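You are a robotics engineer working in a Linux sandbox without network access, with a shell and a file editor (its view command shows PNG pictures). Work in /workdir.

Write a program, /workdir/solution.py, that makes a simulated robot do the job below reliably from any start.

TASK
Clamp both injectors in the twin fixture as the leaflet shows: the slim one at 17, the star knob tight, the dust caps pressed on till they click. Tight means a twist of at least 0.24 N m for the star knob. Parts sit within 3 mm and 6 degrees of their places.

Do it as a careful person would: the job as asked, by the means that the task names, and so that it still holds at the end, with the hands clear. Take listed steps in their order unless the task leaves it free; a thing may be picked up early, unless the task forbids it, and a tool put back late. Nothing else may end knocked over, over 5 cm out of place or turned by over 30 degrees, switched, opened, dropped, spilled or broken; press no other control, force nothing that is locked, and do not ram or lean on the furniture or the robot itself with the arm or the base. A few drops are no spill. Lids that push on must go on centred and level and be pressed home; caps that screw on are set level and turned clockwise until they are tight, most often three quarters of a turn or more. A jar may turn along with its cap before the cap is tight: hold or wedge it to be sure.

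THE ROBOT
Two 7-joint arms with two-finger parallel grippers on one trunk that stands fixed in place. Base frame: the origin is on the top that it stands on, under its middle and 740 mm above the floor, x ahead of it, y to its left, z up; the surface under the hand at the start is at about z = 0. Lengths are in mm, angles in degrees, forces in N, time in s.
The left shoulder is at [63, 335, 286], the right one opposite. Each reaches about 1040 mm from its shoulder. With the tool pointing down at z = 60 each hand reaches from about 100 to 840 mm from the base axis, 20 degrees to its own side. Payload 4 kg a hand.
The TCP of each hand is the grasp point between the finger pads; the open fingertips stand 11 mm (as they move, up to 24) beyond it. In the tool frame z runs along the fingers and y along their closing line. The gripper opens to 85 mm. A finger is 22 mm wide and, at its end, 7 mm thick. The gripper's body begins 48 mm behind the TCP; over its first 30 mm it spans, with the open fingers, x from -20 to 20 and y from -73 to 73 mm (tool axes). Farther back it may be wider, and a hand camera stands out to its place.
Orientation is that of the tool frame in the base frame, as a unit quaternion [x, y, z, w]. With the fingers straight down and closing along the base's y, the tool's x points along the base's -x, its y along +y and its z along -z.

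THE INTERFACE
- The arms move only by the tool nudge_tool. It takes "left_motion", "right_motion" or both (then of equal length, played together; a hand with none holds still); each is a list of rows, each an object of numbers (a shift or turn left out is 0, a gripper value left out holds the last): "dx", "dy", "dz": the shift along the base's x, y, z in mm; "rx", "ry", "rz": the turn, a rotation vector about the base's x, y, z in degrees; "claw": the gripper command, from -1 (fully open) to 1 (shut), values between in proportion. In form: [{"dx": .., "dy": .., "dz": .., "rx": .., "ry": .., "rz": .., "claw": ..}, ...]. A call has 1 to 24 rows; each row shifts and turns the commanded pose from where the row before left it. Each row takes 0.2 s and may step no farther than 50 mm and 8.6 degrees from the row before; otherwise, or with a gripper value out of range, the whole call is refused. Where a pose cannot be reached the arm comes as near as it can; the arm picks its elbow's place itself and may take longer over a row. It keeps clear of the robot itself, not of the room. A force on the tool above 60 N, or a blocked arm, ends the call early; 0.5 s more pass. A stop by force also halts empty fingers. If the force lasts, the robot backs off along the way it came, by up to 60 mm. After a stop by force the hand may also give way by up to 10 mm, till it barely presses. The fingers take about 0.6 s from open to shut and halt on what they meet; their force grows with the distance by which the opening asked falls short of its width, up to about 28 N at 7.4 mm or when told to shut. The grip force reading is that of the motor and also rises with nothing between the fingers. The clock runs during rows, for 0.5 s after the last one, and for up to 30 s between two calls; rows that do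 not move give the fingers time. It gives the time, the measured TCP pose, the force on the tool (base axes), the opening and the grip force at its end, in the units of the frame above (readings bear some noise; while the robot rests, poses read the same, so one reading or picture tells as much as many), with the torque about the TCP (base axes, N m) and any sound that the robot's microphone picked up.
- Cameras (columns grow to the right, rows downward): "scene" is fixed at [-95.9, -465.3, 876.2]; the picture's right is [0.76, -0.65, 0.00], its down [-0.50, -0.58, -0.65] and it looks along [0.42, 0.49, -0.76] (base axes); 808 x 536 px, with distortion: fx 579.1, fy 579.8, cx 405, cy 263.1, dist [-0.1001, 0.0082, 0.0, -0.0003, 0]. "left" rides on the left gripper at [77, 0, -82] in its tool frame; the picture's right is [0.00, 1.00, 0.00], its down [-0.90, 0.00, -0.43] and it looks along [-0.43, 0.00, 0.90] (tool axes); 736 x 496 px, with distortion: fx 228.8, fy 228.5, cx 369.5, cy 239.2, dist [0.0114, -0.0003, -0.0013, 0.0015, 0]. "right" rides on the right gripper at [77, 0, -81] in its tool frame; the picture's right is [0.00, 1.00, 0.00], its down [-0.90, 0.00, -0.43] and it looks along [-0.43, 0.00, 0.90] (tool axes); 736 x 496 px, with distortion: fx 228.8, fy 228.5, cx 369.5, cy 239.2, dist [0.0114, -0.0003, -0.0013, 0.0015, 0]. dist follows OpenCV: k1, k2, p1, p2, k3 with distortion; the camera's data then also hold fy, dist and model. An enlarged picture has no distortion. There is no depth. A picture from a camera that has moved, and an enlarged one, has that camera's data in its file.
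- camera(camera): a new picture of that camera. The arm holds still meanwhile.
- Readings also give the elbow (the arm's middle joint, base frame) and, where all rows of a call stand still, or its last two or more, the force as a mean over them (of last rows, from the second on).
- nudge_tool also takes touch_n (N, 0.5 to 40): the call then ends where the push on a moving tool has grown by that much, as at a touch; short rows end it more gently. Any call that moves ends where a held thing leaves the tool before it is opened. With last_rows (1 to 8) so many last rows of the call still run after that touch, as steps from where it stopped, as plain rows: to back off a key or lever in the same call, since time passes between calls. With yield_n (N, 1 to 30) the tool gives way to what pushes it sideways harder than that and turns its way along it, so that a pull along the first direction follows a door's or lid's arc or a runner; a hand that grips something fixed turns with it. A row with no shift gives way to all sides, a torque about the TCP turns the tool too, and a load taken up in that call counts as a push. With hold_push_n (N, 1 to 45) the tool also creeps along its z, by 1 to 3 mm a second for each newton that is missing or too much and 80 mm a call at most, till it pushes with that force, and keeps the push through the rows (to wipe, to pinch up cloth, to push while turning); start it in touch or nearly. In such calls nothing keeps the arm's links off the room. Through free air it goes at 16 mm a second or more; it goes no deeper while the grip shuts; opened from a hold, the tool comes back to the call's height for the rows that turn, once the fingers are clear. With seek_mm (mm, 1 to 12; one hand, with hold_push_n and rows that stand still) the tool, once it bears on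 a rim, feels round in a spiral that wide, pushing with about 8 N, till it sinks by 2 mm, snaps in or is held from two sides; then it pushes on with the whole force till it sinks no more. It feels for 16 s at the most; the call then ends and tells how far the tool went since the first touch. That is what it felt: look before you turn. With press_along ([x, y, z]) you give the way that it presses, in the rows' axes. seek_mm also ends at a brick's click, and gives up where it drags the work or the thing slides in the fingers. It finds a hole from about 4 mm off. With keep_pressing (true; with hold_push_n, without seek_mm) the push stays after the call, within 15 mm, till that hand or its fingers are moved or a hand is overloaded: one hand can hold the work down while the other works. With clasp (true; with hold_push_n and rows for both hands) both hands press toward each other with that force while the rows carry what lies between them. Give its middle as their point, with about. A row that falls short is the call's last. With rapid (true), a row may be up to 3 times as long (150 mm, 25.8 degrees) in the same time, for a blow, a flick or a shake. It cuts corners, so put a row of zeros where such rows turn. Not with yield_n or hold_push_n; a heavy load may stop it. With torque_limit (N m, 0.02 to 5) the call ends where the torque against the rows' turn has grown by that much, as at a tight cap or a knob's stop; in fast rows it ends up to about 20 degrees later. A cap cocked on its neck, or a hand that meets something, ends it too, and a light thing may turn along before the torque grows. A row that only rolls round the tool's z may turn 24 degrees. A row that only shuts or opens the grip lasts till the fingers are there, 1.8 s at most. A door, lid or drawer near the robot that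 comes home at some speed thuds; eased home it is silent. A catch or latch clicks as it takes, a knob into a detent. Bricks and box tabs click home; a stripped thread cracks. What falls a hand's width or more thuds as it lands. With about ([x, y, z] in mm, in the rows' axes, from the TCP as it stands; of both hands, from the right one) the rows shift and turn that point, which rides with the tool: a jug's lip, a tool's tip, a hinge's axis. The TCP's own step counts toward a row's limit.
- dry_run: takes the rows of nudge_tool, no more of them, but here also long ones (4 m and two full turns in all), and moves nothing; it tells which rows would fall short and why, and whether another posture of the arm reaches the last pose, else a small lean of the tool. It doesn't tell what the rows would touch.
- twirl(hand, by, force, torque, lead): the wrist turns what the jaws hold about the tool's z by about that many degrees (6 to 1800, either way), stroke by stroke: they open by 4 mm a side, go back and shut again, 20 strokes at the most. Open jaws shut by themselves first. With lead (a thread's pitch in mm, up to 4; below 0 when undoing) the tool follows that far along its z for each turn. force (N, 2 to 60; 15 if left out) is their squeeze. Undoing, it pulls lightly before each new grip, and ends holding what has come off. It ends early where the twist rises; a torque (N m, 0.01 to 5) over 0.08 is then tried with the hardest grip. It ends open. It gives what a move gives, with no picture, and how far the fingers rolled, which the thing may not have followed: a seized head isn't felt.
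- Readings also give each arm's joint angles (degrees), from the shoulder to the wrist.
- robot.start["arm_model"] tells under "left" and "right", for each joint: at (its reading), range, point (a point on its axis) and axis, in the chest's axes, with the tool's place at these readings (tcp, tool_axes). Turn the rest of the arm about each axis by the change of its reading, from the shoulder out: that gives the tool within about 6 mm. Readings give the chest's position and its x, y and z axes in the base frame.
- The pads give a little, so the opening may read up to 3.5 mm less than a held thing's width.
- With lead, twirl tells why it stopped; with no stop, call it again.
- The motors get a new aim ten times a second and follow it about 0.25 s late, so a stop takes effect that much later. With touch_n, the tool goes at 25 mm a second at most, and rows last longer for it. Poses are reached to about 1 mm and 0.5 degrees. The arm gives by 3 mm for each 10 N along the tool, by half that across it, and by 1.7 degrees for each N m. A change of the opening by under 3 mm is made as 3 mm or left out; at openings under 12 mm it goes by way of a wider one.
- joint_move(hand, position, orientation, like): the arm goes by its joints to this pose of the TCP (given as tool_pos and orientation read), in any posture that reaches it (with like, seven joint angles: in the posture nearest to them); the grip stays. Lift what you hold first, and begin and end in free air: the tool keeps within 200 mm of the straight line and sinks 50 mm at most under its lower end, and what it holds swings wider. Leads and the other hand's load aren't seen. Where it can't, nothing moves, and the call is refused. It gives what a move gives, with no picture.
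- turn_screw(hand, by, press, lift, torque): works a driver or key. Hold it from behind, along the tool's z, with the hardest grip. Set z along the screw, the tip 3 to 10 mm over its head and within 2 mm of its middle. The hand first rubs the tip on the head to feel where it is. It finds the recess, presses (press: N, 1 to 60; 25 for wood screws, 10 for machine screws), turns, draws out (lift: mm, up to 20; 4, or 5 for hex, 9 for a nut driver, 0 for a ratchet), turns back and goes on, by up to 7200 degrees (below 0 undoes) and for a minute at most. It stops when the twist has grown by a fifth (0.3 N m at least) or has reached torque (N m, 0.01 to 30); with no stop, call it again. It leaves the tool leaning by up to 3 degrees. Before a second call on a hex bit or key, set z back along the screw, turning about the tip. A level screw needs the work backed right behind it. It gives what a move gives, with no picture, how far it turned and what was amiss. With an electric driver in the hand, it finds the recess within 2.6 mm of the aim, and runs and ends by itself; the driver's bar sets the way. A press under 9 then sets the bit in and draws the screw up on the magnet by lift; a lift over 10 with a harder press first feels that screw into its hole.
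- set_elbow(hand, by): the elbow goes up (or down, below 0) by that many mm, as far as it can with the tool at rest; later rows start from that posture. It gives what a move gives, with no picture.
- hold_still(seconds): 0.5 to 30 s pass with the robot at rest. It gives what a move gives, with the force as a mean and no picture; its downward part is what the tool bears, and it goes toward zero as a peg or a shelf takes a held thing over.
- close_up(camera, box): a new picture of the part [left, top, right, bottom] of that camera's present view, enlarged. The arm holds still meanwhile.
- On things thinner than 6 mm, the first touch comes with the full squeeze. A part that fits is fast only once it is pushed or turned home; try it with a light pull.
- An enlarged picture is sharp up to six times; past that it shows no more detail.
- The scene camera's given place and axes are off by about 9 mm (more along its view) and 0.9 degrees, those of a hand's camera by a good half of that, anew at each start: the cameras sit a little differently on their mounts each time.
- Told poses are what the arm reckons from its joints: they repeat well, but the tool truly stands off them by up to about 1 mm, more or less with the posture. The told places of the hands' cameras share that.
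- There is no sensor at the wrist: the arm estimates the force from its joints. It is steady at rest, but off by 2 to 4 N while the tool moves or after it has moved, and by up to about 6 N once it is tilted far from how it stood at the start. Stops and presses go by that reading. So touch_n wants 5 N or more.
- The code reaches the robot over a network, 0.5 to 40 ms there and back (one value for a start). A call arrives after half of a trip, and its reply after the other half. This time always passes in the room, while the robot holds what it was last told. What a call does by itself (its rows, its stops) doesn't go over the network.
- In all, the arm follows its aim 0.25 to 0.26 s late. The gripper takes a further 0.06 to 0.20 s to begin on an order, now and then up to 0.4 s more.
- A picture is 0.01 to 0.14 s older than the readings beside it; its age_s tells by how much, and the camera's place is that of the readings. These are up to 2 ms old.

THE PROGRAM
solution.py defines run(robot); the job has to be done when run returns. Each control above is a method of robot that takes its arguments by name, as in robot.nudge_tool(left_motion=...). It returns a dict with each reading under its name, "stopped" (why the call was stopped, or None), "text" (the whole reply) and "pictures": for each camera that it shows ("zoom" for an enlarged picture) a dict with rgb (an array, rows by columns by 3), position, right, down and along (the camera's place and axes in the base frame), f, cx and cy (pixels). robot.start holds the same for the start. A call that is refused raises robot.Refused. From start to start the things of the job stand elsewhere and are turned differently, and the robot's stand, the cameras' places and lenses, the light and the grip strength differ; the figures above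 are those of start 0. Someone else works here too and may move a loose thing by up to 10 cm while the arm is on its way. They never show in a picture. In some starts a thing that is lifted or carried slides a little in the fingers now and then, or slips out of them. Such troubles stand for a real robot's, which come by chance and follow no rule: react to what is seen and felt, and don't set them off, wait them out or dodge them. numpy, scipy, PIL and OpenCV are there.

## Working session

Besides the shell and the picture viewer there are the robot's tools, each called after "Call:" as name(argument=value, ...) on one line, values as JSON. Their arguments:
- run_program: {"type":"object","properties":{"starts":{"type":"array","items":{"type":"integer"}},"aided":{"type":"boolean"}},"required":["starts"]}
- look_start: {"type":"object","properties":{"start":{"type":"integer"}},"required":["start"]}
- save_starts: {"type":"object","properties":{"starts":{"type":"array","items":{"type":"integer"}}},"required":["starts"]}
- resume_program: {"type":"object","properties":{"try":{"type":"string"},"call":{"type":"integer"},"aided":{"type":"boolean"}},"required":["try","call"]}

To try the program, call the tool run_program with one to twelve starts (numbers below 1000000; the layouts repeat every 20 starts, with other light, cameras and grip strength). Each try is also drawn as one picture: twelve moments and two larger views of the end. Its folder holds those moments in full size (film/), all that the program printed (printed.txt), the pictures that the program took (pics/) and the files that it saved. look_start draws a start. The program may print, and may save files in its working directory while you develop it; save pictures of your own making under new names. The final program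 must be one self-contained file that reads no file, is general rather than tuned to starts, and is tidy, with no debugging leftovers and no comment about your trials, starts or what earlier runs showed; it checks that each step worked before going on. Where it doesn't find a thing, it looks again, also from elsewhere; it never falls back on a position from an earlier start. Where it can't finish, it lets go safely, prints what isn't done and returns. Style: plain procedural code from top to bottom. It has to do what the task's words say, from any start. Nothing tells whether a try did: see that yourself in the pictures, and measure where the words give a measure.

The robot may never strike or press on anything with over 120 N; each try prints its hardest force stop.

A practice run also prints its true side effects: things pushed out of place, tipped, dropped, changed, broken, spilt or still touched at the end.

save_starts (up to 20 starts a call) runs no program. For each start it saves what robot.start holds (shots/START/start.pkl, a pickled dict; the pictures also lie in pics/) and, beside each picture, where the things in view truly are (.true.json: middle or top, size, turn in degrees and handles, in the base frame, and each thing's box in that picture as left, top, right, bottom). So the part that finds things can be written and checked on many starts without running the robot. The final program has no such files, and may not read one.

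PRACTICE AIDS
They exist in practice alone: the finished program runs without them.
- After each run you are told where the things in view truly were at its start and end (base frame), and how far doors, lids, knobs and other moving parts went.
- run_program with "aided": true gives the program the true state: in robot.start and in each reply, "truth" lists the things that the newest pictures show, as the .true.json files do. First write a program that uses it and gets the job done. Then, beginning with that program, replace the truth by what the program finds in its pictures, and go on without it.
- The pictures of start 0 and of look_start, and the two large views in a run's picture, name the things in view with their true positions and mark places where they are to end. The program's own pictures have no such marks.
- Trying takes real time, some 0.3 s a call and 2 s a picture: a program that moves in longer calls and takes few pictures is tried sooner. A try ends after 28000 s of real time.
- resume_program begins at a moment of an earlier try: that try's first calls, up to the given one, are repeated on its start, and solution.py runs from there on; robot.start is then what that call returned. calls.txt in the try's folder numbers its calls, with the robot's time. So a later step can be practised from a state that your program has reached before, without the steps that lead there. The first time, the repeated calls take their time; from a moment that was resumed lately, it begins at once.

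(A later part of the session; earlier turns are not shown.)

```bash
cd /workdir && python3 dev/sm.py 020_start64 | cut -c1-260 | head -80
```

```text
020_start64 778.1
  c87 chamber -52: <dry_run plan_carry ['right hand would fall short: row 10, 11, 12 (row 10: the arm would meet the other arm; short by 80.0 mm and 0.0 degrees; another posture of the arm reaches the last pose)']
  c88 chamber -52: <dry_run plan_carry ['right hand would fall short: row 10, 11 (row 10: the arm would meet the other arm; short by 49.0 mm and 0.0 degrees; another posture of the arm reaches the last pose)']
  c89 chamber -52: <dry_run plan_carry ['right hand would fall short: row 10, 11, 12 (row 10: the arm would meet the other arm; short by 80.0 mm and 0.0 degrees; another posture of the arm reaches the last pose)']
  c90 chamber -52: <dry_run plan_carry ['right hand would fall short: row 10, 11 (row 10: the arm would meet the other arm; short by 49.0 mm and 0.0 degrees; another posture of the arm reaches the last pose)']
  c91 chamber -52: plan (right, cost, 68, pick, [688, 72, 60, 88, -23, 0], grip, [48, 16, 0, False], end, [477, 48, 87, 62, -23, 0], None) cpu 0.8
  c141 ring -52: plan (right, cost, 69, pick, [698, 73, 28, 287, 0, 0], grip, [14, 16, 0, False], end, [547, 60, 101, 60, 0, 0], None) cpu 0.4
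  c184 wide sleeve -52: plan None cpu 0.9
  c187 wide sleeve -52: PUSH ('right', array([85., -52., 27.]), array([117., 5., 27.]), array([280., 35., 27., 295., 50., 0.])) cpu 1.0
  c194 wide sleeve -52: LOSE wide sleeve [119. 60. 16.] do_step
  c198 wide sleeve -52: standing v42 wide sleeve False (0.0, 0) [86.08 1.64 -0.01] lean 0.0 Terr [-5.9 -36.4 -0.] tilt 0 find_in_place
  c201 wide sleeve -52: suspects v43 right [[92, 36, 15], [305, 141, 29]] Terr [-92. -38. 0.] tilt 0
  c204 wide sleeve -52: examine v44 wide sleeve [92. 36. 15.] 0.94 [92. 39. 16.] lean 0.0 Terr [-0.3 0.8 -0.2] tilt 0 cpu 0.7
  c204 wide sleeve -52: look_again wide sleeve 1 (array([92., 39., -0.]), 0.0, None)
  c240 slim injector 52: FORCED DROP slim injector 0.32 [335. 408. 158.]
  c240 slim injector 52: LOSE slim injector [335. 408. 218.] fit_part
  c246 slim injector 52: suspects v51 left [[103, 425, 10]] Terr [-102. -425. 49.] tilt 87
  c250 slim injector 52: examine v52 slim injector [103. 425. 10.] 0.5 [102. 425. 11.] lean 88.0 Terr [-0.1 0.5 -0.] tilt 87 cpu 1.2
  c250 slim injector 52: look_again slim injector 1 (array([109., 485., 9.]), 88.0, None)
  c251 slim injector 52: plan (left, cost, 9, pick, [295, 77, 28, 186, -41, 0], grip, [79, 16, 0, False], end, [435, 48, 28, 142, -41, 0], (TO, [221.0, 629.0, 9.0], 88.0)) cpu 2.7
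  c254 slim injector 52: standing v53 slim injector True (0.51, 0) [109.42 485.73 8.75] lean 87.9 Terr [-0.6 1.3 -0.1] tilt 87 pick_up
  c263 slim injector 52: held v55 False (0.28, 73) slid [-6.26 -0. 1.57] rot [0.05 19.45 0.01] Terr [-1.4 0.5 -11.1] tilt 129 w 22.7
  c267 slim injector 52: set_down [221. 629. 9.] 88.0
  c271 slim injector 52: standing v56 slim injector False (0.21, 0) [220.42 631.53 9.02] lean 87.9 Terr [-17.6 2. 0.2] tilt 87 pick_up
  c271 slim injector 52: LOSE slim injector [162. 618. 11.] g
  c271 slim injector 52: pick False w 39.0 0.1 [-86, 56, 55, 138, 109, -91, 14]
  c275 slim injector 52: standing v57 slim injector False (0.19, 0) [221.77 628.58 9.06] lean 87.9 Terr [-16.1 -1.6 0.3] tilt 87 find_in_place
  c278 slim injector 52: suspects v58 left [[181, 618, 10]] Terr [-179. -619. 49.] tilt 87
  c281 slim injector 52: examine v59 slim injector [181. 618. 10.] 0.57 [179. 620. 11.] lean 87.7 Terr [-0.3 1.5 0.5] tilt 87 cpu 1.1
  c281 slim injector 52: look_again slim injector 1 (array([238., 631., 9.]), 87.7, None)
  c285 slim injector 52: standing v60 slim injector False (0.42, 0) [237.9 629.96 9.] lean 88.1 Terr [-0.2 0.7 -0.] tilt 87 pick_up
  c285 slim injector 52: LOSE slim injector [179. 620. 11.] g
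  c285 slim injector 52: pick False w 39.7 0.0 [-89, 50, 44, 139, 107, -81, 10]
  c289 slim injector 52: look_again slim injector 1 (array([238., 631., 8.]), 88.1, None)
  c293 slim injector 52: standing v62 slim injector True (0.5, 0) [237.98 630.21 8.48] lean 87.7 Terr [-0. 0.6 -0.1] tilt 87 pick_up
  c296 slim injector 52: standing v63 slim injector True (0.49, 0) [239.3 630.32 8.26] lean 87.6 Terr [1.3 0.7 -0.3] tilt 87 pick_up
  c303 slim injector 52: target (0.82, 140) [1.43 1.26]
  c313 thick injector -52: standing v66 thick injector True (0.53, 0) [334.64 412.34 4.05] lean 0.1 Terr [1.6 -1.6 0.1] tilt 2 pick_up
  c316 thick injector -52: standing v67 thick injector True (0.57, 0) [333.76 411.44 4.43] lean 0.5 Terr [1.2 -2.6 0.4] tilt 2 pick_up
  c323 thick injector -52: FORCED DROP thick injector 0.16 [343. 378. 111.]
  c323 thick injector -52: LOSE thick injector [343. 378. 171.] fit_part
  c328 thick injector -52: standing v68 thick injector False (0.21, 0) [331.7 406.46 4.64] lean 7.0 Terr [87.5 34. 53.2] tilt 89 find_in_place
  c331 thick injector -52: suspects v69 left [[254, 377, 9], [362, 424, 10]] Terr [-249. -378. 49.] tilt 89
  c332 thick injector -52: <dry_run go_to_look ['left hand would fall short: row 9, 10, 11 (row 9: joint 6, 7 at its end (1 is at the shoulder); short by 3.0 mm and 6.0 degrees; another posture of the arm reaches the last pose)
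  c335 thick injector -52: examine v70 thick injector [254. 377. 9.] 0.54 [249. 378. 11.] lean 88.5 Terr [-0.4 0.1 0.2] tilt 89 cpu 1.3
  c335 thick injector -52: examine v70 thick injector [254. 377. 9.] 0.43 [249. 378. 15.] lean 96.8 Terr [-0.3 -0.2 3.6] tilt 89 cpu 7.7
  c335 thick injector -52: look_again thick injector 1 (array([309., 375., 10.]), 88.5, None)
  c336 thick injector -52: <dry_run plan_carry ['left hand would fall short: row 21, 22 (row 21: joint 6, 7 at its end (1 is at the shoulder); short by 19.0 mm and 5.0 degrees; another posture of the arm reaches the last pose)'
  c337 thick injector -52: plan (left, cost, 0, pick, [268, 9, 29, 167, -17, 0], grip, [79, 16, 0, False], end, [522, 34, 29, 217, -18, 0], (TO, [488.0, 602.0, 10.0], 88.0)) cpu 3.1
  c340 thick injector -52: standing v71 thick injector True (0.53, 0) [308.8 375.59 9.8] lean 88.8 Terr [-0.1 1. 0.1] tilt 89 pick_up
  c352 thick injector -52: set_down [488. 602. 10.] 88.0
  c353 thick injector -52: <dry_run plan_carry ["left hand would fall short: row 22 (row 22: the arm would meet the robot's body; short by 43.0 mm and 0.0 degrees; another posture of the arm reaches the last pose)"]
  c357 thick injector -52: pick False w 39.0 0.2 [55, 100, 102, 133, 85, -56, -172]
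  c371 thick injector -52: held v77 True (0.7, 209) slid [-1.76 -0.14 0.99] rot [-0.06 -4.52 0.] Terr [1.2 0.4 0.8] tilt 4 w 22.7
  c392 bridge 0: <nudge_tool fit_part ['heard: thud']
  c393 bridge 0: FORCED DROP bridge 0.67 [361. 143. 179.]
  c393 bridge 0: LOSE bridge [361. 143. 184.] fit_part
  c398 bridge 0: standing v82 bridge False (0.0, 0) [334.81 192.98 123.11] lean 1.3 Terr [-77.2 72.1 123.1] tilt 0 find_in_place
  c399 bridge 0: <dry_run go_to_look ['left hand would fall short: row 9, 10, 11 (row 9: joint 6, 7 at its end (1 is at the shoulder); short by 4.0 mm and 1.0 degrees; another posture of the arm reaches the last pose)
  c402 bridge 0: suspects v83 left [[417, 117, 3]] Terr [-412. -121. 0.] tilt 0
  c405 bridge 0: examine v84 bridge [417. 117. 3.] 0.94 [413. 121. 4.] lean 0.0 Terr [1.4 -0.3 -0.6] tilt 0 cpu 3.4
  c405 bridge 0: look_again bridge 1 (array([413., 121., -1.]), 0.0, None)
  c405 bridge 0: plan None cpu 0.1
  c406 bridge 0: PUSH ('left', array([388., 37., 26.]), array([417., 120., 26.]), array([440., -42., 26., 202., 0., 0.])) cpu 0.4
  c412 bridge 0: LOSE bridge [442. 203. 5.] do_step
  c416 bridge 0: suspects v85 left [[433, 210, 5]] Terr [-434. -198. 0.] tilt 0
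  c419 bridge 0: examine v86 bridge [433. 210. 5.] 0.95 [435. 199. 5.] lean 0.0 Terr [1. 0.8 -0.4] tilt 0 cpu 3.2
  c419 bridge 0: look_again bridge 1 (array([435., 199., -0.]), 0.0, None)
  c450 washer 0: FORCED DROP washer 0.81 [336. 169. 181.]
  c450 washer 0: LOSE washer [336. 169. 183.] fit_part
  c455 washer 0: standing v93 washer False (0.23, 0) [335.95 194.42 131.96] lean 0.7 Terr [-8.1 16.4 -1.] tilt 180 find_in_place
  c455 washer 0: look_again washer 1 NOT FOUND
  c456 washer 0: standing v94 washer False (0.25, 0) [335.81 194.43 132.41] lean 0.3 Terr [-8.2 16.4 -0.6] tilt 180 find_in_place
  c459 washer 0: suspects v95 left [[363, 436, 1]] Terr [-344. -178. -133.] tilt 180
  c462 washer 0: examine v96 washer [363. 436. 1.] 0.2 [348. 418. 54.] lean 0.0 Terr [3.7 240.5 -81.] tilt 180 cpu 0.1
  c462 washer 0: examine v96 washer [363. 436. 1.] 0.42 [343. 416. 58.] lean 18.0 Terr [-1.5 237.8 -77.4] tilt 180 cpu 0.7
  c463 washer 0: <dry_run go_to_look ["left hand would fall short: row 10, 11 (row 10: the arm would meet the robot's body; short by 16.0 mm and 2.0 degrees; another posture of the arm reaches the last pose)"]
  c464 washer 0: <dry_run go_to_look ['left hand would fall short: row 10, 11 (row 10: joint 6, 7 at its end (1 is at the shoulder); short by 80.0 mm and 3.0 degrees; another posture of the arm reaches the last pose)'
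  c466 washer 0: REFUSED joint_move it found no way there; nothing moved
```

```bash
cd /workdir && cat dev/src/a_shapes.py dev/src/b_fit.py
```

```text
"""Clamps two injectors in the twin fixture, step by step as its leaflet shows.

The hand cameras are first calibrated on the fixture. Each part is then found by
its colour, measured by fitting its outline, carried over, measured again in the
fingers, lowered until it touches, and checked in its seat.

Lengths are in mm and angles in degrees. A pose is a pair (position, rotation matrix).
"""
import functools
import itertools

import cv2
import numpy as np
from scipy import ndimage
from scipy.spatial.transform import Rotation

# ---------------------------------------------------------------- geometry

UP = np.array([0.0, 0.0, 1.0])
LEVEL = np.eye(3)


def turn(x=0.0, y=0.0, z=0.0):
    """The rotation matrix of a rotation vector."""
    return Rotation.from_rotvec([x, y, z], degrees=True).as_matrix()


def turn_vector(rotation):
    return Rotation.from_matrix(rotation).as_rotvec(degrees=True)


def unit(vectors):
    return vectors / np.maximum(np.linalg.norm(vectors, axis=-1, keepdims=True), 1e-9)


def heading(vector):
    return np.degrees(np.arctan2(vector[1], vector[0]))


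def angle_between(a, b):
    return np.degrees(np.arccos(np.clip(unit(a) @ unit(b), -1, 1)))


def turn_onto(a, b):
    """The shortest turn that brings one direction onto another."""
    return turn(*(unit(np.cross(a, b)) * angle_between(a, b)))


def standing(x, y, z=0.0, yaw=0.0):
    return np.array([x, y, z], float), turn(z=yaw)


def compose(outer, inner):
    return outer[0] + outer[1] @ inner[0], outer[1] @ inner[1]


def inverse(pose):
    return -pose[1].T @ pose[0], pose[1].T


def shifted(pose, shift):
    return pose[0] + shift, pose[1]


def lean_of(pose, yaw=None):
    """How far a pose's z axis leans from upright: in all, or with a sign toward a yaw."""
    if yaw is None:
        return angle_between(pose[1][:, 2], UP)
    return np.degrees(np.arctan2(pose[1][:, 2] @ turn(z=yaw)[:, 0], pose[1][2, 2]))


def to_world(pose, points):
    return points @ pose[1].T + pose[0]


def to_local(pose, points):
    return (points - pose[0]) @ pose[1]


# ---------------------------------------------------------------- shapes
# A shape holds samples along its sharp edges (point and direction), the round walls
# whose outline depends on the view, and the solids that can hide an edge.

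def join(*shapes):
    return {key: [item for shape in shapes for item in shape.get(key, [])]
            for key in ("edges", "walls", "lathes", "boxes", "bores")}


def placed(shape, x, z):
    """A shape moved along x and z within its frame."""
    return {"edges": [(e[0] + x, e[1], e[2] + z, *e[3:]) for e in shape["edges"]],
            "walls": [(w[0] + x, w[1], w[2], w[3] + z, w[4] + z) for w in shape["walls"]],
            "lathes": [(l[0] + x, l[1], l[2] + (0, z), l[3] + (0, z)) for l in shape["lathes"]],
            "boxes": [(low + (x, 0, z), high + (x, 0, z)) for low, high in shape["boxes"]],
            "bores": [(middle + x, radius) for middle, radius in shape["bores"]]}


def circle(radius, z, x=0.0, y=0.0):
    angles = np.linspace(0, 2 * np.pi, int(np.clip(radius * 4, 16, 56)), endpoint=False)
    cos, sin = np.cos(angles), np.sin(angles)
    return {"edges": [(x + radius * c, y + radius * s, z, -s, c, 0) for c, s in zip(cos, sin)]}


def segment(start, end, spacing):
    start, end = np.array(start, float), np.array(end, float)
    count = max(1, int(np.linalg.norm(end - start) / spacing))
    return {"edges": [(*(start + (end - start) * (i + 0.5) / count), *unit(end - start)) for i in range(count)]}


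def polygon(corners, z, spacing):
    return join(*[segment((*a, z), (*b, z), spacing) for a, b in zip(corners, np.roll(corners, -1, 0))])


def lathe(outer, inner=((0, 0),), x=0.0, y=0.0, smooth=()):
    """A turned solid from its outer and inner (radius, z) profiles, both from the bottom up."""
    rims = [circle(r, z, x, y) for r, z in (*outer, *inner) if r > 0 and (r, z) not in smooth]
    walls = [(x, y, a[0], a[1], b[1]) for a, b in zip(outer, outer[1:]) if a[0] == b[0] and b[1] - a[1] > 2]
    return join(*rims, {"walls": walls, "lathes": [(x, y, np.array(outer, float), np.array(inner, float))]})


def solid(low, high):
    return {"boxes": [(np.array(low, float), np.array(high, float))]}


def block(length, width, bottom, top, x=0.0, spacing=4.0):
    corners = np.array([(1, 1), (-1, 1), (-1, -1), (1, -1)]) * (length / 2, width / 2) + (x, 0)
    return join(polygon(corners, top, spacing), polygon(corners, bottom, spacing),
                *[segment((*c, bottom), (*c, top), spacing) for c in corners],
                solid((*corners[2], bottom), (*corners[0], top)))


def bore(radius, x, *heights):
    """An upright hole through a shape's boxes, with its rims at the given heights."""
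    return join(*[circle(radius, z, x) for z in heights], {"bores": [(x, radius)]})


def star(radii, z):
    angles = np.arange(7 * len(radii)) * 2 * np.pi / (7 * len(radii))
    return polygon(np.c_[np.cos(angles), np.sin(angles)] * np.tile(radii, 7)[:, None], z, 1.6)


def sleeve(inner):
    return lathe([(12, 0), (13, 1), (13, 20), (17.5, 20), (17.5, 31.3), (16.9, 32)],
                 [(inner, 0), (inner, 30.5), (inner + 1.45, 32)])


def injector(body):
    return lathe([(1.5, 0), (3.5, 2.5), (3.5, 18), (body, 18.5), (body, 44), (body, 70), (11.5, 71.5), (11.5, 86),
                  (10.4, 87.2), (6.9, 87.2), (6.9, 103.5), (6.9, 119.2), (6.2, 120)], [(0, 118), (2.9, 120)],
                 smooth=[(1.5, 0), (3.5, 18), (body, 70), (11.5, 86), (6.9, 119.2)])


BORE_OFFSET = 52.0
STUD = lathe([(5, 58), (5, 149), (4, 150)])
FIXTURE = join(block(220, 100, 0.8, 7.2, spacing=6), block(164, 56, 8, 58), STUD,
               bore(17.75, BORE_OFFSET, 58), bore(17.75, -BORE_OFFSET, 58))
RACK = block(124, 48, 0, 52)
PERCH = join(block(44, 36, 0, 4, spacing=3), block(12, 34, 4, 12, spacing=3))
REST = join(block(150, 44, 0, 5), solid((24, -22, 5), (34, 22, 14)), solid((-34, -22, 5), (-24, 22, 14)))
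LEAFLET = join(segment((-210, 0, 1), (210, 0, 1), 6), segment((-210, 0, 6), (-210, 148, 263), 6),
               segment((210, 0, 6), (210, 148, 263), 6),
               *[solid((-210, low * 0.577, low), (210, 193, high))
                 for low, high in itertools.pairwise([*range(0, 60, 6), *range(60, 271, 15)])])
LOBES = np.array([19.5, 17.15, 15.3, 17.15])
SHAPES = {
    "chamber": lathe([(15, 0), (16, 1), (16, 47), (15, 47), (15, 50), (16, 50), (16, 59.3), (15.4, 60)],
                     [(6, 0), (6, 29), (13.2, 29), (13.2, 59), (14.2, 60)], smooth=[(15, 47), (15, 50), (13.2, 29)]),
    "ring": lathe([(11.9, 0), (12.9, 1), (12.9, 9), (11.9, 10)], [(5.7, 0), (4.15, 1.5), (4.15, 8.5), (5.7, 10)]),
    "narrow sleeve": sleeve(8.8),
    "wide sleeve": sleeve(10.8),
    "slim injector": injector(8.5),
    "thick injector": injector(10.5),
    "bridge": join(block(136, 28, 0, 10, spacing=3), bore(6.4, 0, 0, 10), *[bore(8.5, x, 0, 10) for x in (52.3, -52.3)]),
    "washer": lathe([(13, 0), (13, 3.5), (12.55, 4)], [(5.45, 0.5), (5.45, 3.4), (6.05, 4)]),
    "knob": join(star(LOBES, 16), star(LOBES, 29), star(LOBES - 0.9, 30),
                 lathe([(11, 0), (11, 16), (15, 16), (15, 30)], [(5.5, 0), (5.5, 14), (0, 14)],
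                       smooth=[(11, 16), (15, 16), (15, 30), (5.5, 14)])),
    "cap": lathe([(10.1, 0), (10.1, 1.5), (9.2, 1.5), (9.2, 14.7), (8.1, 16)], [(7.2, 0), (7.2, 14), (0, 14)]),
}
SHAPES.update(fixture=FIXTURE, leaflet=LEAFLET, rack=RACK, perch=PERCH, rest=REST)
TRUNK = join(lathe([(47, 0), (47, 100)]), solid((-72, -27, 85), (72, 27, 135)), lathe([(22, 0), (22, 900)]),
             *[lathe([(48, 0), (48, 400)], x=60, y=y) for y in (330, -330)])
CAMERA_BODY = solid((60, -17, -120), (101, 17, -78))
WALL = join(solid((0, -900, 0), (300, 900, 900)))


def is_inside(shape, points, skin=0.15):
    """Which of the points, given in the shape's frame, lie within its solids."""
    inside = np.zeros(points.shape[:-1], bool)
    for low, high in shape["boxes"]:
        inside |= ((points > low + skin) & (points < high - skin)).all(-1)
    for x, radius in shape["bores"]:
        inside &= np.hypot(points[..., 0] - x, points[..., 1]) > radius + skin
    for x, y, outer, inner in shape["lathes"]:
        radius, z = np.hypot(points[..., 0] - x, points[..., 1] - y), points[..., 2]
        inside |= ((z > outer[0, 1] + skin) & (z < outer[-1, 1] - skin)
                   & (radius < np.interp(z, outer[:, 1], outer[:, 0]) - skin)
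                   & (radius > np.interp(z, inner[:, 1], inner[:, 0]) + skin))
    return inside


def solid_corners(shape):
    """The corner points of each convex piece of a shape."""
    pieces = [np.array(list(itertools.product(*zip(low, high)))) for low, high in shape["boxes"]]
    for x, y, outer, _ in shape["lathes"]:
        for ends in zip(outer, outer[1:]):
            pieces.append(np.array([edge[:3] for radius, z in ends for edge in circle(radius, z, x, y)["edges"]]))
    return pieces


def fingertip(width):
    """How far the fingertips stand beyond the TCP at an opening."""
    return 11 + 13 * (np.sqrt(57.1 ** 2 - (width / 2 - 4.9) ** 2) - 43) / 13.9


def gripper(width):
    """The hand as boxes in the tool frame."""
    tip, half = fingertip(width), width / 2
    boxes = [solid((-20, -42, -80), (20, 42, -48)), solid((-37, -42, -170), (37, 42, -76)),
             solid((-55, -15, -125), (-30, 15, -78)),
             solid((38, -46, -165), (80, 46, -140)), solid((-46, -46, -350), (46, 46, -170))]
    for near, far, thick, back, front in ((half, half + 7, 11, tip - 6, tip), (half, half + 14, 11, tip - 38, tip - 6),
                                          (10 + 0.35 * half, max(half + 33, 48), 19.5, -80, tip - 34)):
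        boxes += [solid((-thick, near, back), (thick, far, front)), solid((-thick, -far, back), (thick, -near, front))]
    return join(*boxes)


# ---------------------------------------------------------------- fitting shapes to pictures
# A view holds a picture, its camera's pose and lens, and the hand that shows in it.

def project(view, points):
    local = to_local(view["camera"], points)
    return local[..., :2] / np.maximum(local[..., 2:], 1.0) * view["f"] + view["centre"]


def in_frame(view, pixels, margin=2.0):
    size = np.array(view["rgb"].shape[1::-1])
    return ((pixels > margin) & (pixels < size - 1 - margin)).all(-1)


def sample(image, pixels):
    flat = pixels.reshape(-1, pixels.shape[-2], 2).astype(np.float32)
    values = cv2.remap(image, flat, None, cv2.INTER_LINEAR, borderMode=cv2.BORDER_REPLICATE)
    return values.reshape(pixels.shape[:-1] + image.shape[2:])


def scale_at(view, point):
    """Pixels for each mm near a point."""
    return view["f"] / np.linalg.norm(point - view["camera"][0])


def hand_depth(view, tool, width):
    """For every fourth pixel, how far from the camera the hand's own parts block the view."""
    rows, columns = np.mgrid[0:view["rgb"].shape[0] + 4:4, 0:view["rgb"].shape[1] + 4:4]
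    eye, axes = compose(inverse(tool), view["camera"])
    rays = unit(np.dstack([columns - view["centre"][0], rows - view["centre"][1], 0 * rows + view["f"]])) @ axes.T
    depth = np.full(rows.shape, np.inf)
    for low, high in gripper(width)["boxes"]:
        bounds = np.array([low - eye, high - eye])[:, None, None] / (rays + 1e-12)
        enter, leave = bounds.min(0).max(-1), bounds.max(0).min(-1)
        depth = np.where((enter > 0) & (enter < leave), np.minimum(depth, enter), depth)
    return depth


def is_seen(view, points, screens=()):
    """Which points lie in the picture with neither the hand nor one of the screens in front."""
    eye, pixels = view["camera"][0], project(view, points)
    cells = np.clip(np.round(pixels / 4), 0, np.array(view["depth"].shape[::-1]) - 1).astype(int)
    seen = in_frame(view, pixels) & (np.linalg.norm(points - eye, axis=-1) < view["depth"][cells[..., 1], cells[..., 0]])
    for shape, pose in screens:
        rays = points[:, None] + unit(eye - points)[:, None] * np.geomspace(0.7, 200, 64)[:, None]
        seen &= ~is_inside(shape, to_local(pose, rays)).any(1)
    return seen


def outline(view, shape, pose, screens=()):
    """The edge samples of a shape that the view can show, in the shape's frame."""
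    eye = to_local(pose, view["camera"][0])
    edges = list(shape["edges"])
    for x, y, radius, bottom, top in shape["walls"]:
        toward = np.arctan2(eye[1] - y, eye[0] - x)
        spread = np.arccos(radius / max(np.hypot(eye[0] - x, eye[1] - y), radius))
        for angle in (toward - spread, toward + spread):
            side = (x + radius * np.cos(angle), y + radius * np.sin(angle))
            edges += segment((*side, bottom), (*side, top), 2.5)["edges"]
    edges = np.array(edges)
    return edges[is_seen(view, to_world(pose, edges[:, :3]), [(shape, pose), *screens])]


def edge_pixels(view, edges, pose):
    """Where edge samples fall in a picture, and their normals there."""
    pixels = project(view, to_world(pose, edges[:, :3]))
    along = unit(project(view, to_world(pose, edges[:, :3] + 0.1 * edges[:, 3:])) - pixels)
    return pixels, along[:, ::-1] * (1, -1)


def edge_field(view, blur):
    """For each pixel, the doubled angle of its edge as a vector of length 0 (flat) to 1 (clear)."""
    blur = round(max(blur, 0.7) * 2) / 2
    if blur not in view["fields"]:
        smooth = cv2.GaussianBlur(view["log"], (0, 0), max(0.7, blur / 2))
        dy, dx = np.gradient(smooth, axis=(0, 1))
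        xx, yy, xy = [cv2.GaussianBlur((a * b).sum(2), (0, 0), blur / 2) for a, b in ((dx, dx), (dy, dy), (dx, dy))]
        view["fields"][blur] = np.dstack([xx - yy, 2 * xy]) / (xx + yy + (0.035 / max(blur, 1.5)) ** 2)[..., None]
    return view["fields"][blur]


def match(view, edges, pose, shifts, blur):
    """How well the picture's edges run along the samples, summed, for each shift of the pose."""
    normals = edge_pixels(view, edges, pose)[1]
    doubled = np.c_[normals[:, 0] ** 2 - normals[:, 1] ** 2, 2 * normals[:, 0] * normals[:, 1]]
    pixels = project(view, to_world(pose, edges[:, :3]) + shifts[:, None])
    return (sample(edge_field(view, blur), pixels) * doubled).sum((1, 2))


def agreement(views, shape, pose, screens=()):
    """The mean match of a shape's edges at a pose (1 at best, about 0 by chance) and their number."""
    total, count = 0.0, 0
    for view in views:
        edges = outline(view, shape, pose, screens)
        if len(edges):
            total += match(view, edges, pose, np.zeros((1, 3)), scale_at(view, pose[0]) * 0.25)[0]
            count += len(edges)
    return total / max(count, 20), count


def grid(spans, step, axes=LEVEL):
    """All shifts along three axes within their spans."""
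    steps = [np.arange(-int(span / step), int(span / step) + 1) * step for span in spans]
    return np.array(list(itertools.product(*steps)), float) @ axes.T


def best_shift(views, shape, pose, shifts, step, screens=()):
    """The best match among the shifts of a pose, as (score, pose)."""
    total, count = np.zeros(len(shifts)), 0
    for view in views:
        edges = outline(view, shape, pose, screens)
        edges = edges[::1 + len(edges) // 160]
        if len(edges):
            total += match(view, edges, pose, shifts, scale_at(view, pose[0]) * step * 0.6)
            count += len(edges)
    return total.max() / max(count, 20), shifted(pose, shifts[total.argmax()] * (count > 0))


def best_of(entries):
    return max(entries, key=lambda entry: entry[0])


def search(views, shape, poses, shifts, step, screens=()):
    """The best match among the given poses, each tried with all shifts."""
    return best_of([best_shift(views, shape, pose, shifts, step, screens) for pose in poses])[1]


def nearest_edges(view, pixels, normals, reach):
    """The strongest edge within reach along each normal, and whether there is one."""
    offsets = np.arange(-reach - 1.5, reach + 1.51, 0.5)
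    across = pixels[:, None] + normals[:, None] * offsets[:, None]
    along = normals[:, None, ::-1] * (1, -1)
    profile = sum(sample(view["log"], across + k * along) for k in (-2, -1, 0, 1, 2)) / 5
    slope, offsets = np.linalg.norm(profile[:, 2:] - profile[:, :-2], axis=2), offsets[1:-1]
    index = np.argmax((slope * np.exp(-(offsets / reach) ** 2))[:, 1:-1], 1) + 1
    before, peak, after = [slope[np.arange(len(index)), index + k] for k in (-1, 0, 1)]
    fine = np.clip(0.25 * (before - after) / np.minimum(before - 2 * peak + after, -1e-6), -0.5, 0.5)
    found = (peak >= 0.97 * np.maximum(before, after)) & (peak > 0.015)
    return pixels + normals * (offsets[index] + fine)[:, None], found


def solve(misfit, values, doubts, tolerance):
    """Robust least squares for values that are expected to be 0, give or take their doubts."""
    free = np.flatnonzero(doubts)
    values = values.copy()
    for _ in range(3):
        errors = misfit(values)
        slopes = np.array([(misfit(values + 1e-3 * np.eye(len(values))[i]) - errors) / 1e-3 for i in free])
        weights = 1 / (tolerance ** 2 + errors ** 2) / 8
        stiffness = 1 / doubts[free] ** 2
        values[free] -= np.linalg.solve((slopes * weights) @ slopes.T + np.diag(stiffness),
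                                        slopes @ (weights * errors) + stiffness * values[free])
    return values


def adjusted(pose, values, axes=LEVEL):
    """A pose shifted along and turned about the given axes by six values."""
    return pose[0] + axes @ values[:3], turn(*(axes @ values[3:6])) @ pose[1]


def refine(views, shape, pose, doubts, reach, screens=(), axes=LEVEL):
    """Draws a shape onto the edges that lie within reach (mm) of its own."""
    values, doubts = np.zeros(6), np.array(doubts, float)
    for share in (1.0, 0.6, 0.35, 0.25):
        now, pairs = adjusted(pose, values, axes), []
        for view in views:
            edges = outline(view, shape, now, screens)
            if len(edges):
                pixels, normals = edge_pixels(view, edges, now)
                span = max(1.5, reach * share * scale_at(view, pose[0]))
                targets, found = nearest_edges(view, pixels, normals, span)
                pairs.append((view, edges[found, :3], targets[found], normals[found] / span))
        if not pairs:
            break

        def misfit(trial):
            moved = adjusted(pose, trial, axes)
            return np.concatenate([((project(view, to_world(moved, points)) - targets) * normals).sum(1)
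                                   for view, points, targets, normals in pairs])

        values = solve(misfit, values, doubts, 0.3)
    return adjusted(pose, values, axes)
```

```bash
cd /workdir && cat dev/src/c_find.py dev/src/d_arm.py
```

```text
# ---------------------------------------------------------------- finding things on the table

CELL = 3.0
TABLE = np.stack(np.meshgrid(np.arange(-90, 750, CELL), np.arange(-750, 750, CELL), 0.0, indexing="ij"), -1)[:, :, 0]


def table_colour(view):
    """The log colour of the bare table in a wide view, with its tint taken from where no channel is clipped."""
    spots = grid((170, 480, 0), 10) + (290, 60, 0)
    colours = sample(view["rgb"].astype(np.float32), project(view, spots[is_seen(view, spots)]))
    green = np.log(colours[:, 1:2] + 8)
    tints = np.log(colours + 8) - green
    plain = (colours.max(1) < 248) & (abs(tints[:, 2] - np.median(tints[:, 2])) < 0.03)
    return np.median(green) + np.median(tints[plain] if plain.sum() > 20 else tints, 0)


def colour_mask(view, colour):
    """The pixels of a colour, judged against the table's."""
    if colour not in view["fields"]:
        smooth = cv2.GaussianBlur(view["rgb"].astype(np.float32), (0, 0), 0.7)
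        level = np.log(smooth + 8) - view["table"]
        red, blue, light = level[..., 0] - level[..., 1], level[..., 2] - level[..., 1], level.max(2)
        red = np.where(smooth[..., 0] > 248, np.maximum(red, 0), red)
        hue, vivid = np.degrees(np.arctan2(blue, red)), np.hypot(red, blue)
        bare = (vivid < 0.055) & (light > -0.65)
        view["fields"].update({name: mask.astype(np.float32) for name, mask in {
            "blue": (vivid > 0.35) & (hue > 100) & (hue < 160),
            "red": (vivid > 0.35) & (hue > -14) & (hue < 25),
            "copper": (vivid > 0.17) & (hue > -50) & (hue < -15),
            "yellow": (vivid > 0.22) & (hue > -112) & (hue < -55),
            "black": (vivid < 0.3) & (light < -0.55),
            "grey": (vivid < 0.25) & (blue > 0.05) & (light > -0.7),
            "bare": bare, "covered": ~bare}.items()})
    return view["fields"][colour]


def unexplained(view, colour, items):
    """The pixels of a colour that belong neither to the hand nor to one of the (shape, pose) items."""
    rows, columns = view["rgb"].shape[:2]
    known = np.isfinite(view["depth"]).astype(np.uint8).repeat(4, 0).repeat(4, 1)[2:rows + 2, 2:columns + 2].copy()
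    for shape, pose in items:
        for corners in solid_corners(shape):
            corners = to_world(pose, corners)
            if to_local(view["camera"], corners)[:, 2].max() > 0:
                pixels = np.clip(project(view, corners), -20000, 20000).astype(np.int32)
                cv2.fillConvexPoly(known, cv2.convexHull(pixels), 1)
    return colour_mask(view, colour) * (cv2.dilate(known, np.ones((5, 5))) == 0)


def colour_map(views, colour, z):
    """For each cell of the table, the share of the views that show a colour at a height over it."""
    total, weight = np.zeros(TABLE.shape[:2]), np.full(TABLE.shape[:2], 1e-3)
    points = TABLE + z * UP
    for view in views:
        steepness = unit(view["camera"][0] - points)[..., 2]
        trust = is_seen(view, points) * (steepness > 0.55) * steepness ** 3
        total += trust * sample(colour_mask(view, colour), project(view, points))
        weight += trust
    return (total / weight).astype(np.float32)


def patches(share, length, width, allowed, count):
    """The best places for a patch of a given size in a colour map, as (score, x, y, yaw)."""
    reach = int(length / 2 / CELL) + 6
    x, y = np.mgrid[-reach:reach + 1, -reach:reach + 1] * CELL
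    yaws = np.arange(0, 180, np.clip(1200 / length, 3, 30)) if length > width else [0.0]
    scores = []
    for yaw in np.radians(yaws):
        along, across = x * np.cos(yaw) + y * np.sin(yaw), y * np.cos(yaw) - x * np.sin(yaw)
        beyond = np.hypot(np.maximum(abs(along) - (length - width) / 2, 0), across) - width / 2
        body, margin = beyond <= 0, (beyond > 4) & (beyond < 14)
        scores.append(cv2.filter2D(share, -1, body / body.sum() - margin / margin.sum()))
    best, found = np.max(scores, 0) * allowed, []
    while len(found) < count and best.max() > 0.15:
        cell = np.unravel_index(best.argmax(), best.shape)
        found.append((best[cell], *TABLE[cell][:2], yaws[np.argmax([score[cell] for score in scores])]))
        best[np.linalg.norm(TABLE - TABLE[cell], axis=2) < max(width, length / 2)] = 0
    return found


def best_views(views, point, count=3):
    """The nearest views that show a point and its surroundings."""
    around = point + grid((15, 15, 0), 15)
    showing = [view for view in views if is_seen(view, around).mean() > 0.7]
    return sorted(showing, key=lambda view: np.linalg.norm(view["camera"][0] - point))[:count]


def candidates(views, shape, look, allowed, count, yaws=(0,), z=0.0):
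    """Places where a standing shape may be, best first, as (score, pose)."""
    colour, height, length, width = look
    found = []
    for score, x, y, yaw in patches(colour_map(views, colour, height), length, width, allowed, count):
        near = best_views(views, np.array([x, y, height]))
        if near:
            span = 6 + length / 12
            pose = search(near, shape, [standing(x, y, z, yaw + extra) for extra in yaws], grid((span, span, 0), 2.5), 2.5)
            pose = refine(near, shape, pose, (3, 3, 0, 0, 0, 3 if len(yaws) > 1 else 0), 3)
            found.append((score + agreement(near, shape, pose)[0], pose))
    return sorted(found, key=lambda entry: -entry[0])


def away_from(pose, length, width):
    """The table's cells outside a rectangle."""
    local = abs(to_local(pose, TABLE))
    return (local[..., 0] > length / 2) | (local[..., 1] > width / 2)


def find_fixture(views):
    for view in views:
        for score, pose in candidates([view], FIXTURE, ("black", 25, 200, 85), TABLE[..., 0] > 120, 2, (-4, -2, 0, 2, 4)):
            if score > 1.2:
                return pose
    return None


def find_leaflet(views, fixture):
    """The leaflet's pose, by its front edge, where the bare table behind the fixture ends."""
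    covered, ahead = colour_map(views, "covered", 0), TABLE - fixture[0]
    border = np.roll(covered, -3, 0) * (1 - np.roll(covered, 3, 0))
    found = patches(border, 420, 18, (abs(ahead[..., 0] - 190) < 120) & (abs(ahead[..., 1]) < 300), 1)
    if not found:
        return None
    _, x, y, yaw = found[0]
    near = best_views(views, np.array([x, y, 0]))
    return search(near, LEAFLET, [standing(x, y, 0, yaw - 180 + extra) for extra in (-3, -1.5, 0, 1.5, 3)],
                  grid((9, 45, 0), 3), 3)


# ---------------------------------------------------------------- moving the arms

SHOULDERS = {"left": np.array([60.0, 330.0, 286.0]), "right": np.array([60.0, -330.0, 286.0])}
UPPER_ARM, FOREARM, HAND_LENGTH = 421.0, 314.0, 309.5
DOWN = np.diag([-1.0, 1.0, -1.0])
FULLY_OPEN = 85.0


def pointing(yaw, tilt=0.0):
    """The tool pointing down. At yaw 0 its camera is on the robot's side; a tilt below 0 lowers the camera."""
    return turn(z=yaw) @ turn(y=tilt) @ DOWN


PARKED = {"left": (np.array([110.0, 640.0, 350.0]), pointing(250)),
          "right": (np.array([110.0, -640.0, 350.0]), pointing(110))}


def tool_pose(job, hand):
    return np.array(job["now"][hand + "_tool_pos"]), Rotation.from_quat(job["now"][hand + "_orientation"]).as_matrix()


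def opening(job, hand):
    return job["now"][hand + "_width"]


def arm_coordinates(hand, pose):
    """A pose as the wrist's radius and bearing from the shoulder, the TCP's height, and the tool's angles."""
    wrist = pose[0] - HAND_LENGTH * pose[1][:, 2] - SHOULDERS[hand]
    yaw, tilt, roll = Rotation.from_matrix(pose[1] @ DOWN).as_euler("ZYX", degrees=True)
    return np.array([np.hypot(*wrist[:2]), heading(wrist), pose[0][2], (yaw - heading(wrist)) % 360, tilt, roll])


def arm_pose(hand, coordinates):
    radius, bearing, height, yaw, tilt, roll = coordinates
    axes = turn(z=bearing + yaw) @ turn(y=tilt) @ turn(x=roll) @ DOWN
    position = SHOULDERS[hand] + radius * turn(z=bearing)[:, 0] + HAND_LENGTH * axes[:, 2]
    return np.array([position[0], position[1], height]), axes


def strain(hand, pose):
    """A cost that grows toward the arm's limits and is infinite beyond them."""
    stretch = np.linalg.norm(pose[0] - HAND_LENGTH * pose[1][:, 2] - SHOULDERS[hand])
    twist = abs(arm_coordinates(hand, pose)[3] - 180)
    if not 249 < stretch < 722 or twist > 156:
        return np.inf
    return 0.01 * stretch + 0.2 * max(0, 275 - stretch) + 0.2 * max(0, stretch - 640) + 0.3 * max(0, twist - 125)


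def route(hand, start, goal):
    """Poses along a nearly straight way that keeps off the arm's own base and within the wrist's turn."""
    first, last = arm_coordinates(hand, start), arm_coordinates(hand, goal)
    sweep = min(abs(last[1] - first[1]), 150) / 180
    poses = []
    for share in np.linspace(0, 1, 81)[1:]:
        between = first + (last - first) * share
        chord = np.sinc(sweep) / ((1 - share) * np.sinc((1 - share) * sweep) / first[0]
                                  + share * np.sinc(share * sweep) / last[0])
        between[0] = max(chord, min(first[0], last[0], 300))
        poses.append(arm_pose(hand, between))
    return poses


def straight(start, goal, step):
    shift, swing = goal[0] - start[0], turn_vector(goal[1] @ start[1].T)
    count = int(max(np.linalg.norm(shift) / step, np.linalg.norm(swing) / 8)) + 1
    return [(start[0] + shift * k / count, turn(*(swing * k / count)) @ start[1]) for k in range(1, count + 1)]


def thinned(start, poses, step, angle):
    """As few of the poses as keep each step within the limits."""
    kept = [start]
    for pose, following in zip(poses, poses[1:]):
        if (np.linalg.norm(following[0] - kept[-1][0]) > step
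                or np.linalg.norm(turn_vector(following[1] @ kept[-1][1].T)) > angle):
            kept.append(pose)
    return kept[1:] + poses[-1:]


def motion_rows(start, poses):
    steps = [np.r_[b[0] - a[0], turn_vector(b[1] @ a[1].T)] for a, b in zip([start] + poses, poses)]
    return [dict(zip(("dx", "dy", "dz", "rx", "ry", "rz"), step.tolist())) for step in steps]


def follow(job, hand, poses, **options):
    """Moves through the poses and comes to rest. Tells whether nothing stopped the move."""
    rows = motion_rows(tool_pose(job, hand), poses) + [{}]
    for first in range(0, len(rows), 24):
        job["now"] = job["robot"].nudge_tool(**{hand + "_motion": rows[first:first + 24]}, **options)
        job["heard"] += job["now"]["text"].partition("heard:")[2].partition("\n")[0]
        if job["now"]["stopped"]:
            return False
    return True


def glide(job, hand, goal, step=30.0, **options):
    return follow(job, hand, straight(tool_pose(job, hand), goal, step), **options)


def rise(job, hand, height, step=30.0):
    return glide(job, hand, shifted(tool_pose(job, hand), height * UP), step)


def settle(job, hand, goal):
    """Works off the small error that a move leaves."""
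    for _ in range(3):
        if np.linalg.norm((tool_pose(job, hand)[0] - goal[0])[:2]) < 0.35 or not glide(job, hand, goal, 5):
            break


def set_opening(job, hand, width):
    claw = float(np.clip(1 - 2 * width / FULLY_OPEN, -1, 1))
    job["now"] = job["robot"].nudge_tool(**{hand + "_motion": [{"claw": claw}]})


def take_posture(job, hand, pose):
    """Goes to a pose by the joints, with the elbow up and the wrist unwound."""
    radius, bearing, _, yaw, _, _ = arm_coordinates(hand, pose)
    lift = pose[0][2] + HAND_LENGTH - SHOULDERS[hand][2]
    stretch, side = np.hypot(radius, lift), 1 if hand == "left" else -1
    elbow = np.degrees(np.arccos((stretch ** 2 - UPPER_ARM ** 2 - FOREARM ** 2) / (2 * UPPER_ARM * FOREARM)))
    shoulder = np.degrees(np.arctan2(radius, lift)
                          - np.arccos((stretch ** 2 + UPPER_ARM ** 2 - FOREARM ** 2) / (2 * UPPER_ARM * stretch)))
    like = np.array([-side * bearing, shoulder, 0, elbow, 0, 180 - shoulder - elbow, side * (180 - yaw)])
    job["now"] = job["robot"].joint_move(hand=hand, position=pose[0].tolist(), like=like.tolist(),
                                         orientation=Rotation.from_matrix(pose[1]).as_quat().tolist())


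# ---------------------------------------------------------------- keeping clear of things

MARGINS = (1.0, 3.0, 6.0, 9.0, 15.0)
ROBOT = (TRUNK, standing(0, 0))


def table_cells(points):
    cells = np.round((points[..., :2] - TABLE[0, 0, :2]) / CELL).astype(int)
    return np.clip(cells, 0, np.array(TABLE.shape[:2]) - 1)


def height_at(heights, points):
    cells = table_cells(points)
    return heights[cells[..., 0], cells[..., 1]]


def height_map(items):
    """The height of the given (shape, pose) items over each cell of the table."""
    heights = np.zeros(TABLE.shape[:2], np.float32)
    for shape, pose in items:
        for corners in solid_corners(shape):
            corners, layer = to_world(pose, corners), np.zeros_like(heights)
            hull = cv2.convexHull(table_cells(corners)[:, ::-1].astype(np.int32))
            heights = np.maximum(heights, cv2.fillConvexPoly(layer, hull, float(corners[:, 2].max())))
    return heights


def widened(heights, margin):
    size = 2 * int(round(margin / CELL)) + 1
    return cv2.dilate(heights, cv2.getStructuringElement(cv2.MORPH_ELLIPSE, (size, size)))


def items_of(job, *without):
    return [(SHAPES[thing["kind"]], thing["pose"]) for thing in job["things"]
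            if not any(thing is other for other in without)]


def obstacle_maps(job, *without):
    """The heights of all that a hand must keep off, widened by each of the margins."""
    heights = np.maximum(height_map(items_of(job, *without) + [ROBOT, (WALL, job["wall"])]), job["clutter"])
    return [widened(heights, margin) for margin in MARGINS]


@functools.lru_cache
def hand_points(*widths):
    """Points all over the hand at the given openings, in the tool frame."""
    points = []
    for low, high in join(CAMERA_BODY, *[gripper(width) for width in widths])["boxes"]:
        spacing = 5.0 if low[2] > -40 else 11.0
        lattice = np.array(list(itertools.product(
            *[np.linspace(a, b, int((b - a) / spacing) + 2) for a, b in zip(low, high)])))
        points.append(lattice[((lattice == low) | (lattice == high)).any(1)])
    return np.unique(np.concatenate(points), axis=0)


def room(maps, points, pose):
    """The widest of the margins that the hand keeps on its way down to a pose, or 0."""
    points = to_world(pose, points)
    cells, above_tips = tuple(table_cells(points).T), points[:, 2] - points[:, 2].min()
    free = [margin for margin, heights in zip(MARGINS, maps)
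            if (points[:, 2] - np.minimum(margin + 3, above_tips / 4) > heights[cells]).all()]
    return max(free, default=0.0)


def way_across(job, hand, start, goal):
    """The poses of a way from over the start to over the goal that clears everything on the table."""
    held, points = job["held"], hand_points(round(opening(job, hand)))[::3]
    if held:
        corners = np.concatenate(solid_corners(SHAPES[held["kind"]]))[::3]
        points = np.concatenate([points, to_world(held["in_hand"], corners)])
    heights = np.maximum(height_map(items_of(job, held)), job["clutter"])
    heights = np.maximum(widened(heights, 24), 35 if held else 110) + (35 if held and "injector" in held["kind"] else 22)
    corners = [start] + route(hand, start, goal)
    poses = [start] + [pose for a, b in zip(corners, corners[1:]) for pose in straight(a, b, 10)]
    levels = np.array([pose[0][2] + (height_at(heights, spots) - spots[:, 2]).max()
                       for pose in poses for spots in [to_world(pose, points)]])
    levels[[0, -1]] = np.maximum(levels[[0, -1]], (start[0][2], goal[0][2]))
    places = np.array([pose[0][:2] for pose in poses])
    apart = np.linalg.norm(places[:, None] - places, axis=2)
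    levels = (levels - np.maximum(apart - 20, 0)).max(1)
    levels = np.minimum(np.maximum.accumulate(levels), np.maximum.accumulate(levels[::-1])[::-1])
    return [(np.r_[place, level], pose[1]) for place, level, pose in zip(places, levels, poses)]


def travel(job, hand, goal):
    """Goes up, across and down to a pose. Tells whether it got there."""
    start = tool_pose(job, hand)
    way = way_across(job, hand, start, goal)
    across = thinned(way[0], [pose for a, b in zip(way, way[1:]) for pose in straight(a, b, 15)], 45, 8.3)
    poses = straight(start, way[0], 35) + way[:1] + across + way[-1:] + straight(way[-1], goal, 30)
    job["parked"].discard(hand)
    if not follow(job, hand, poses):
        return False
    error = compose(inverse(goal), tool_pose(job, hand))
    return np.linalg.norm(error[0]) < 6 and np.linalg.norm(turn_vector(error[1])) < 4


def can_visit(job, hand, goals):
    """Asks the robot whether the hand can travel to each of the poses in turn."""
    start, poses = tool_pose(job, hand), []
    for goal in goals:
        way = way_across(job, hand, poses[-1] if poses else start, goal)
        poses += [way[int(index)] for index in np.linspace(0, len(way) - 1, 10)] + [goal]
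    try:
        return "fall short" not in job["robot"].dry_run(**{hand + "_motion": motion_rows(start, poses)})["text"]
    except job["robot"].Refused:
        return False


def park(job, hand):
    if hand not in job["parked"]:
        arrived = travel(job, hand, PARKED[hand])
        if not arrived or abs(job["now"][hand + "_joint angles"][2]) > 25:
            take_posture(job, hand, PARKED[hand])
        job["parked"].add(hand)


def make_way_for(job, hand):
    park(job, "right" if hand == "left" else "left")
```

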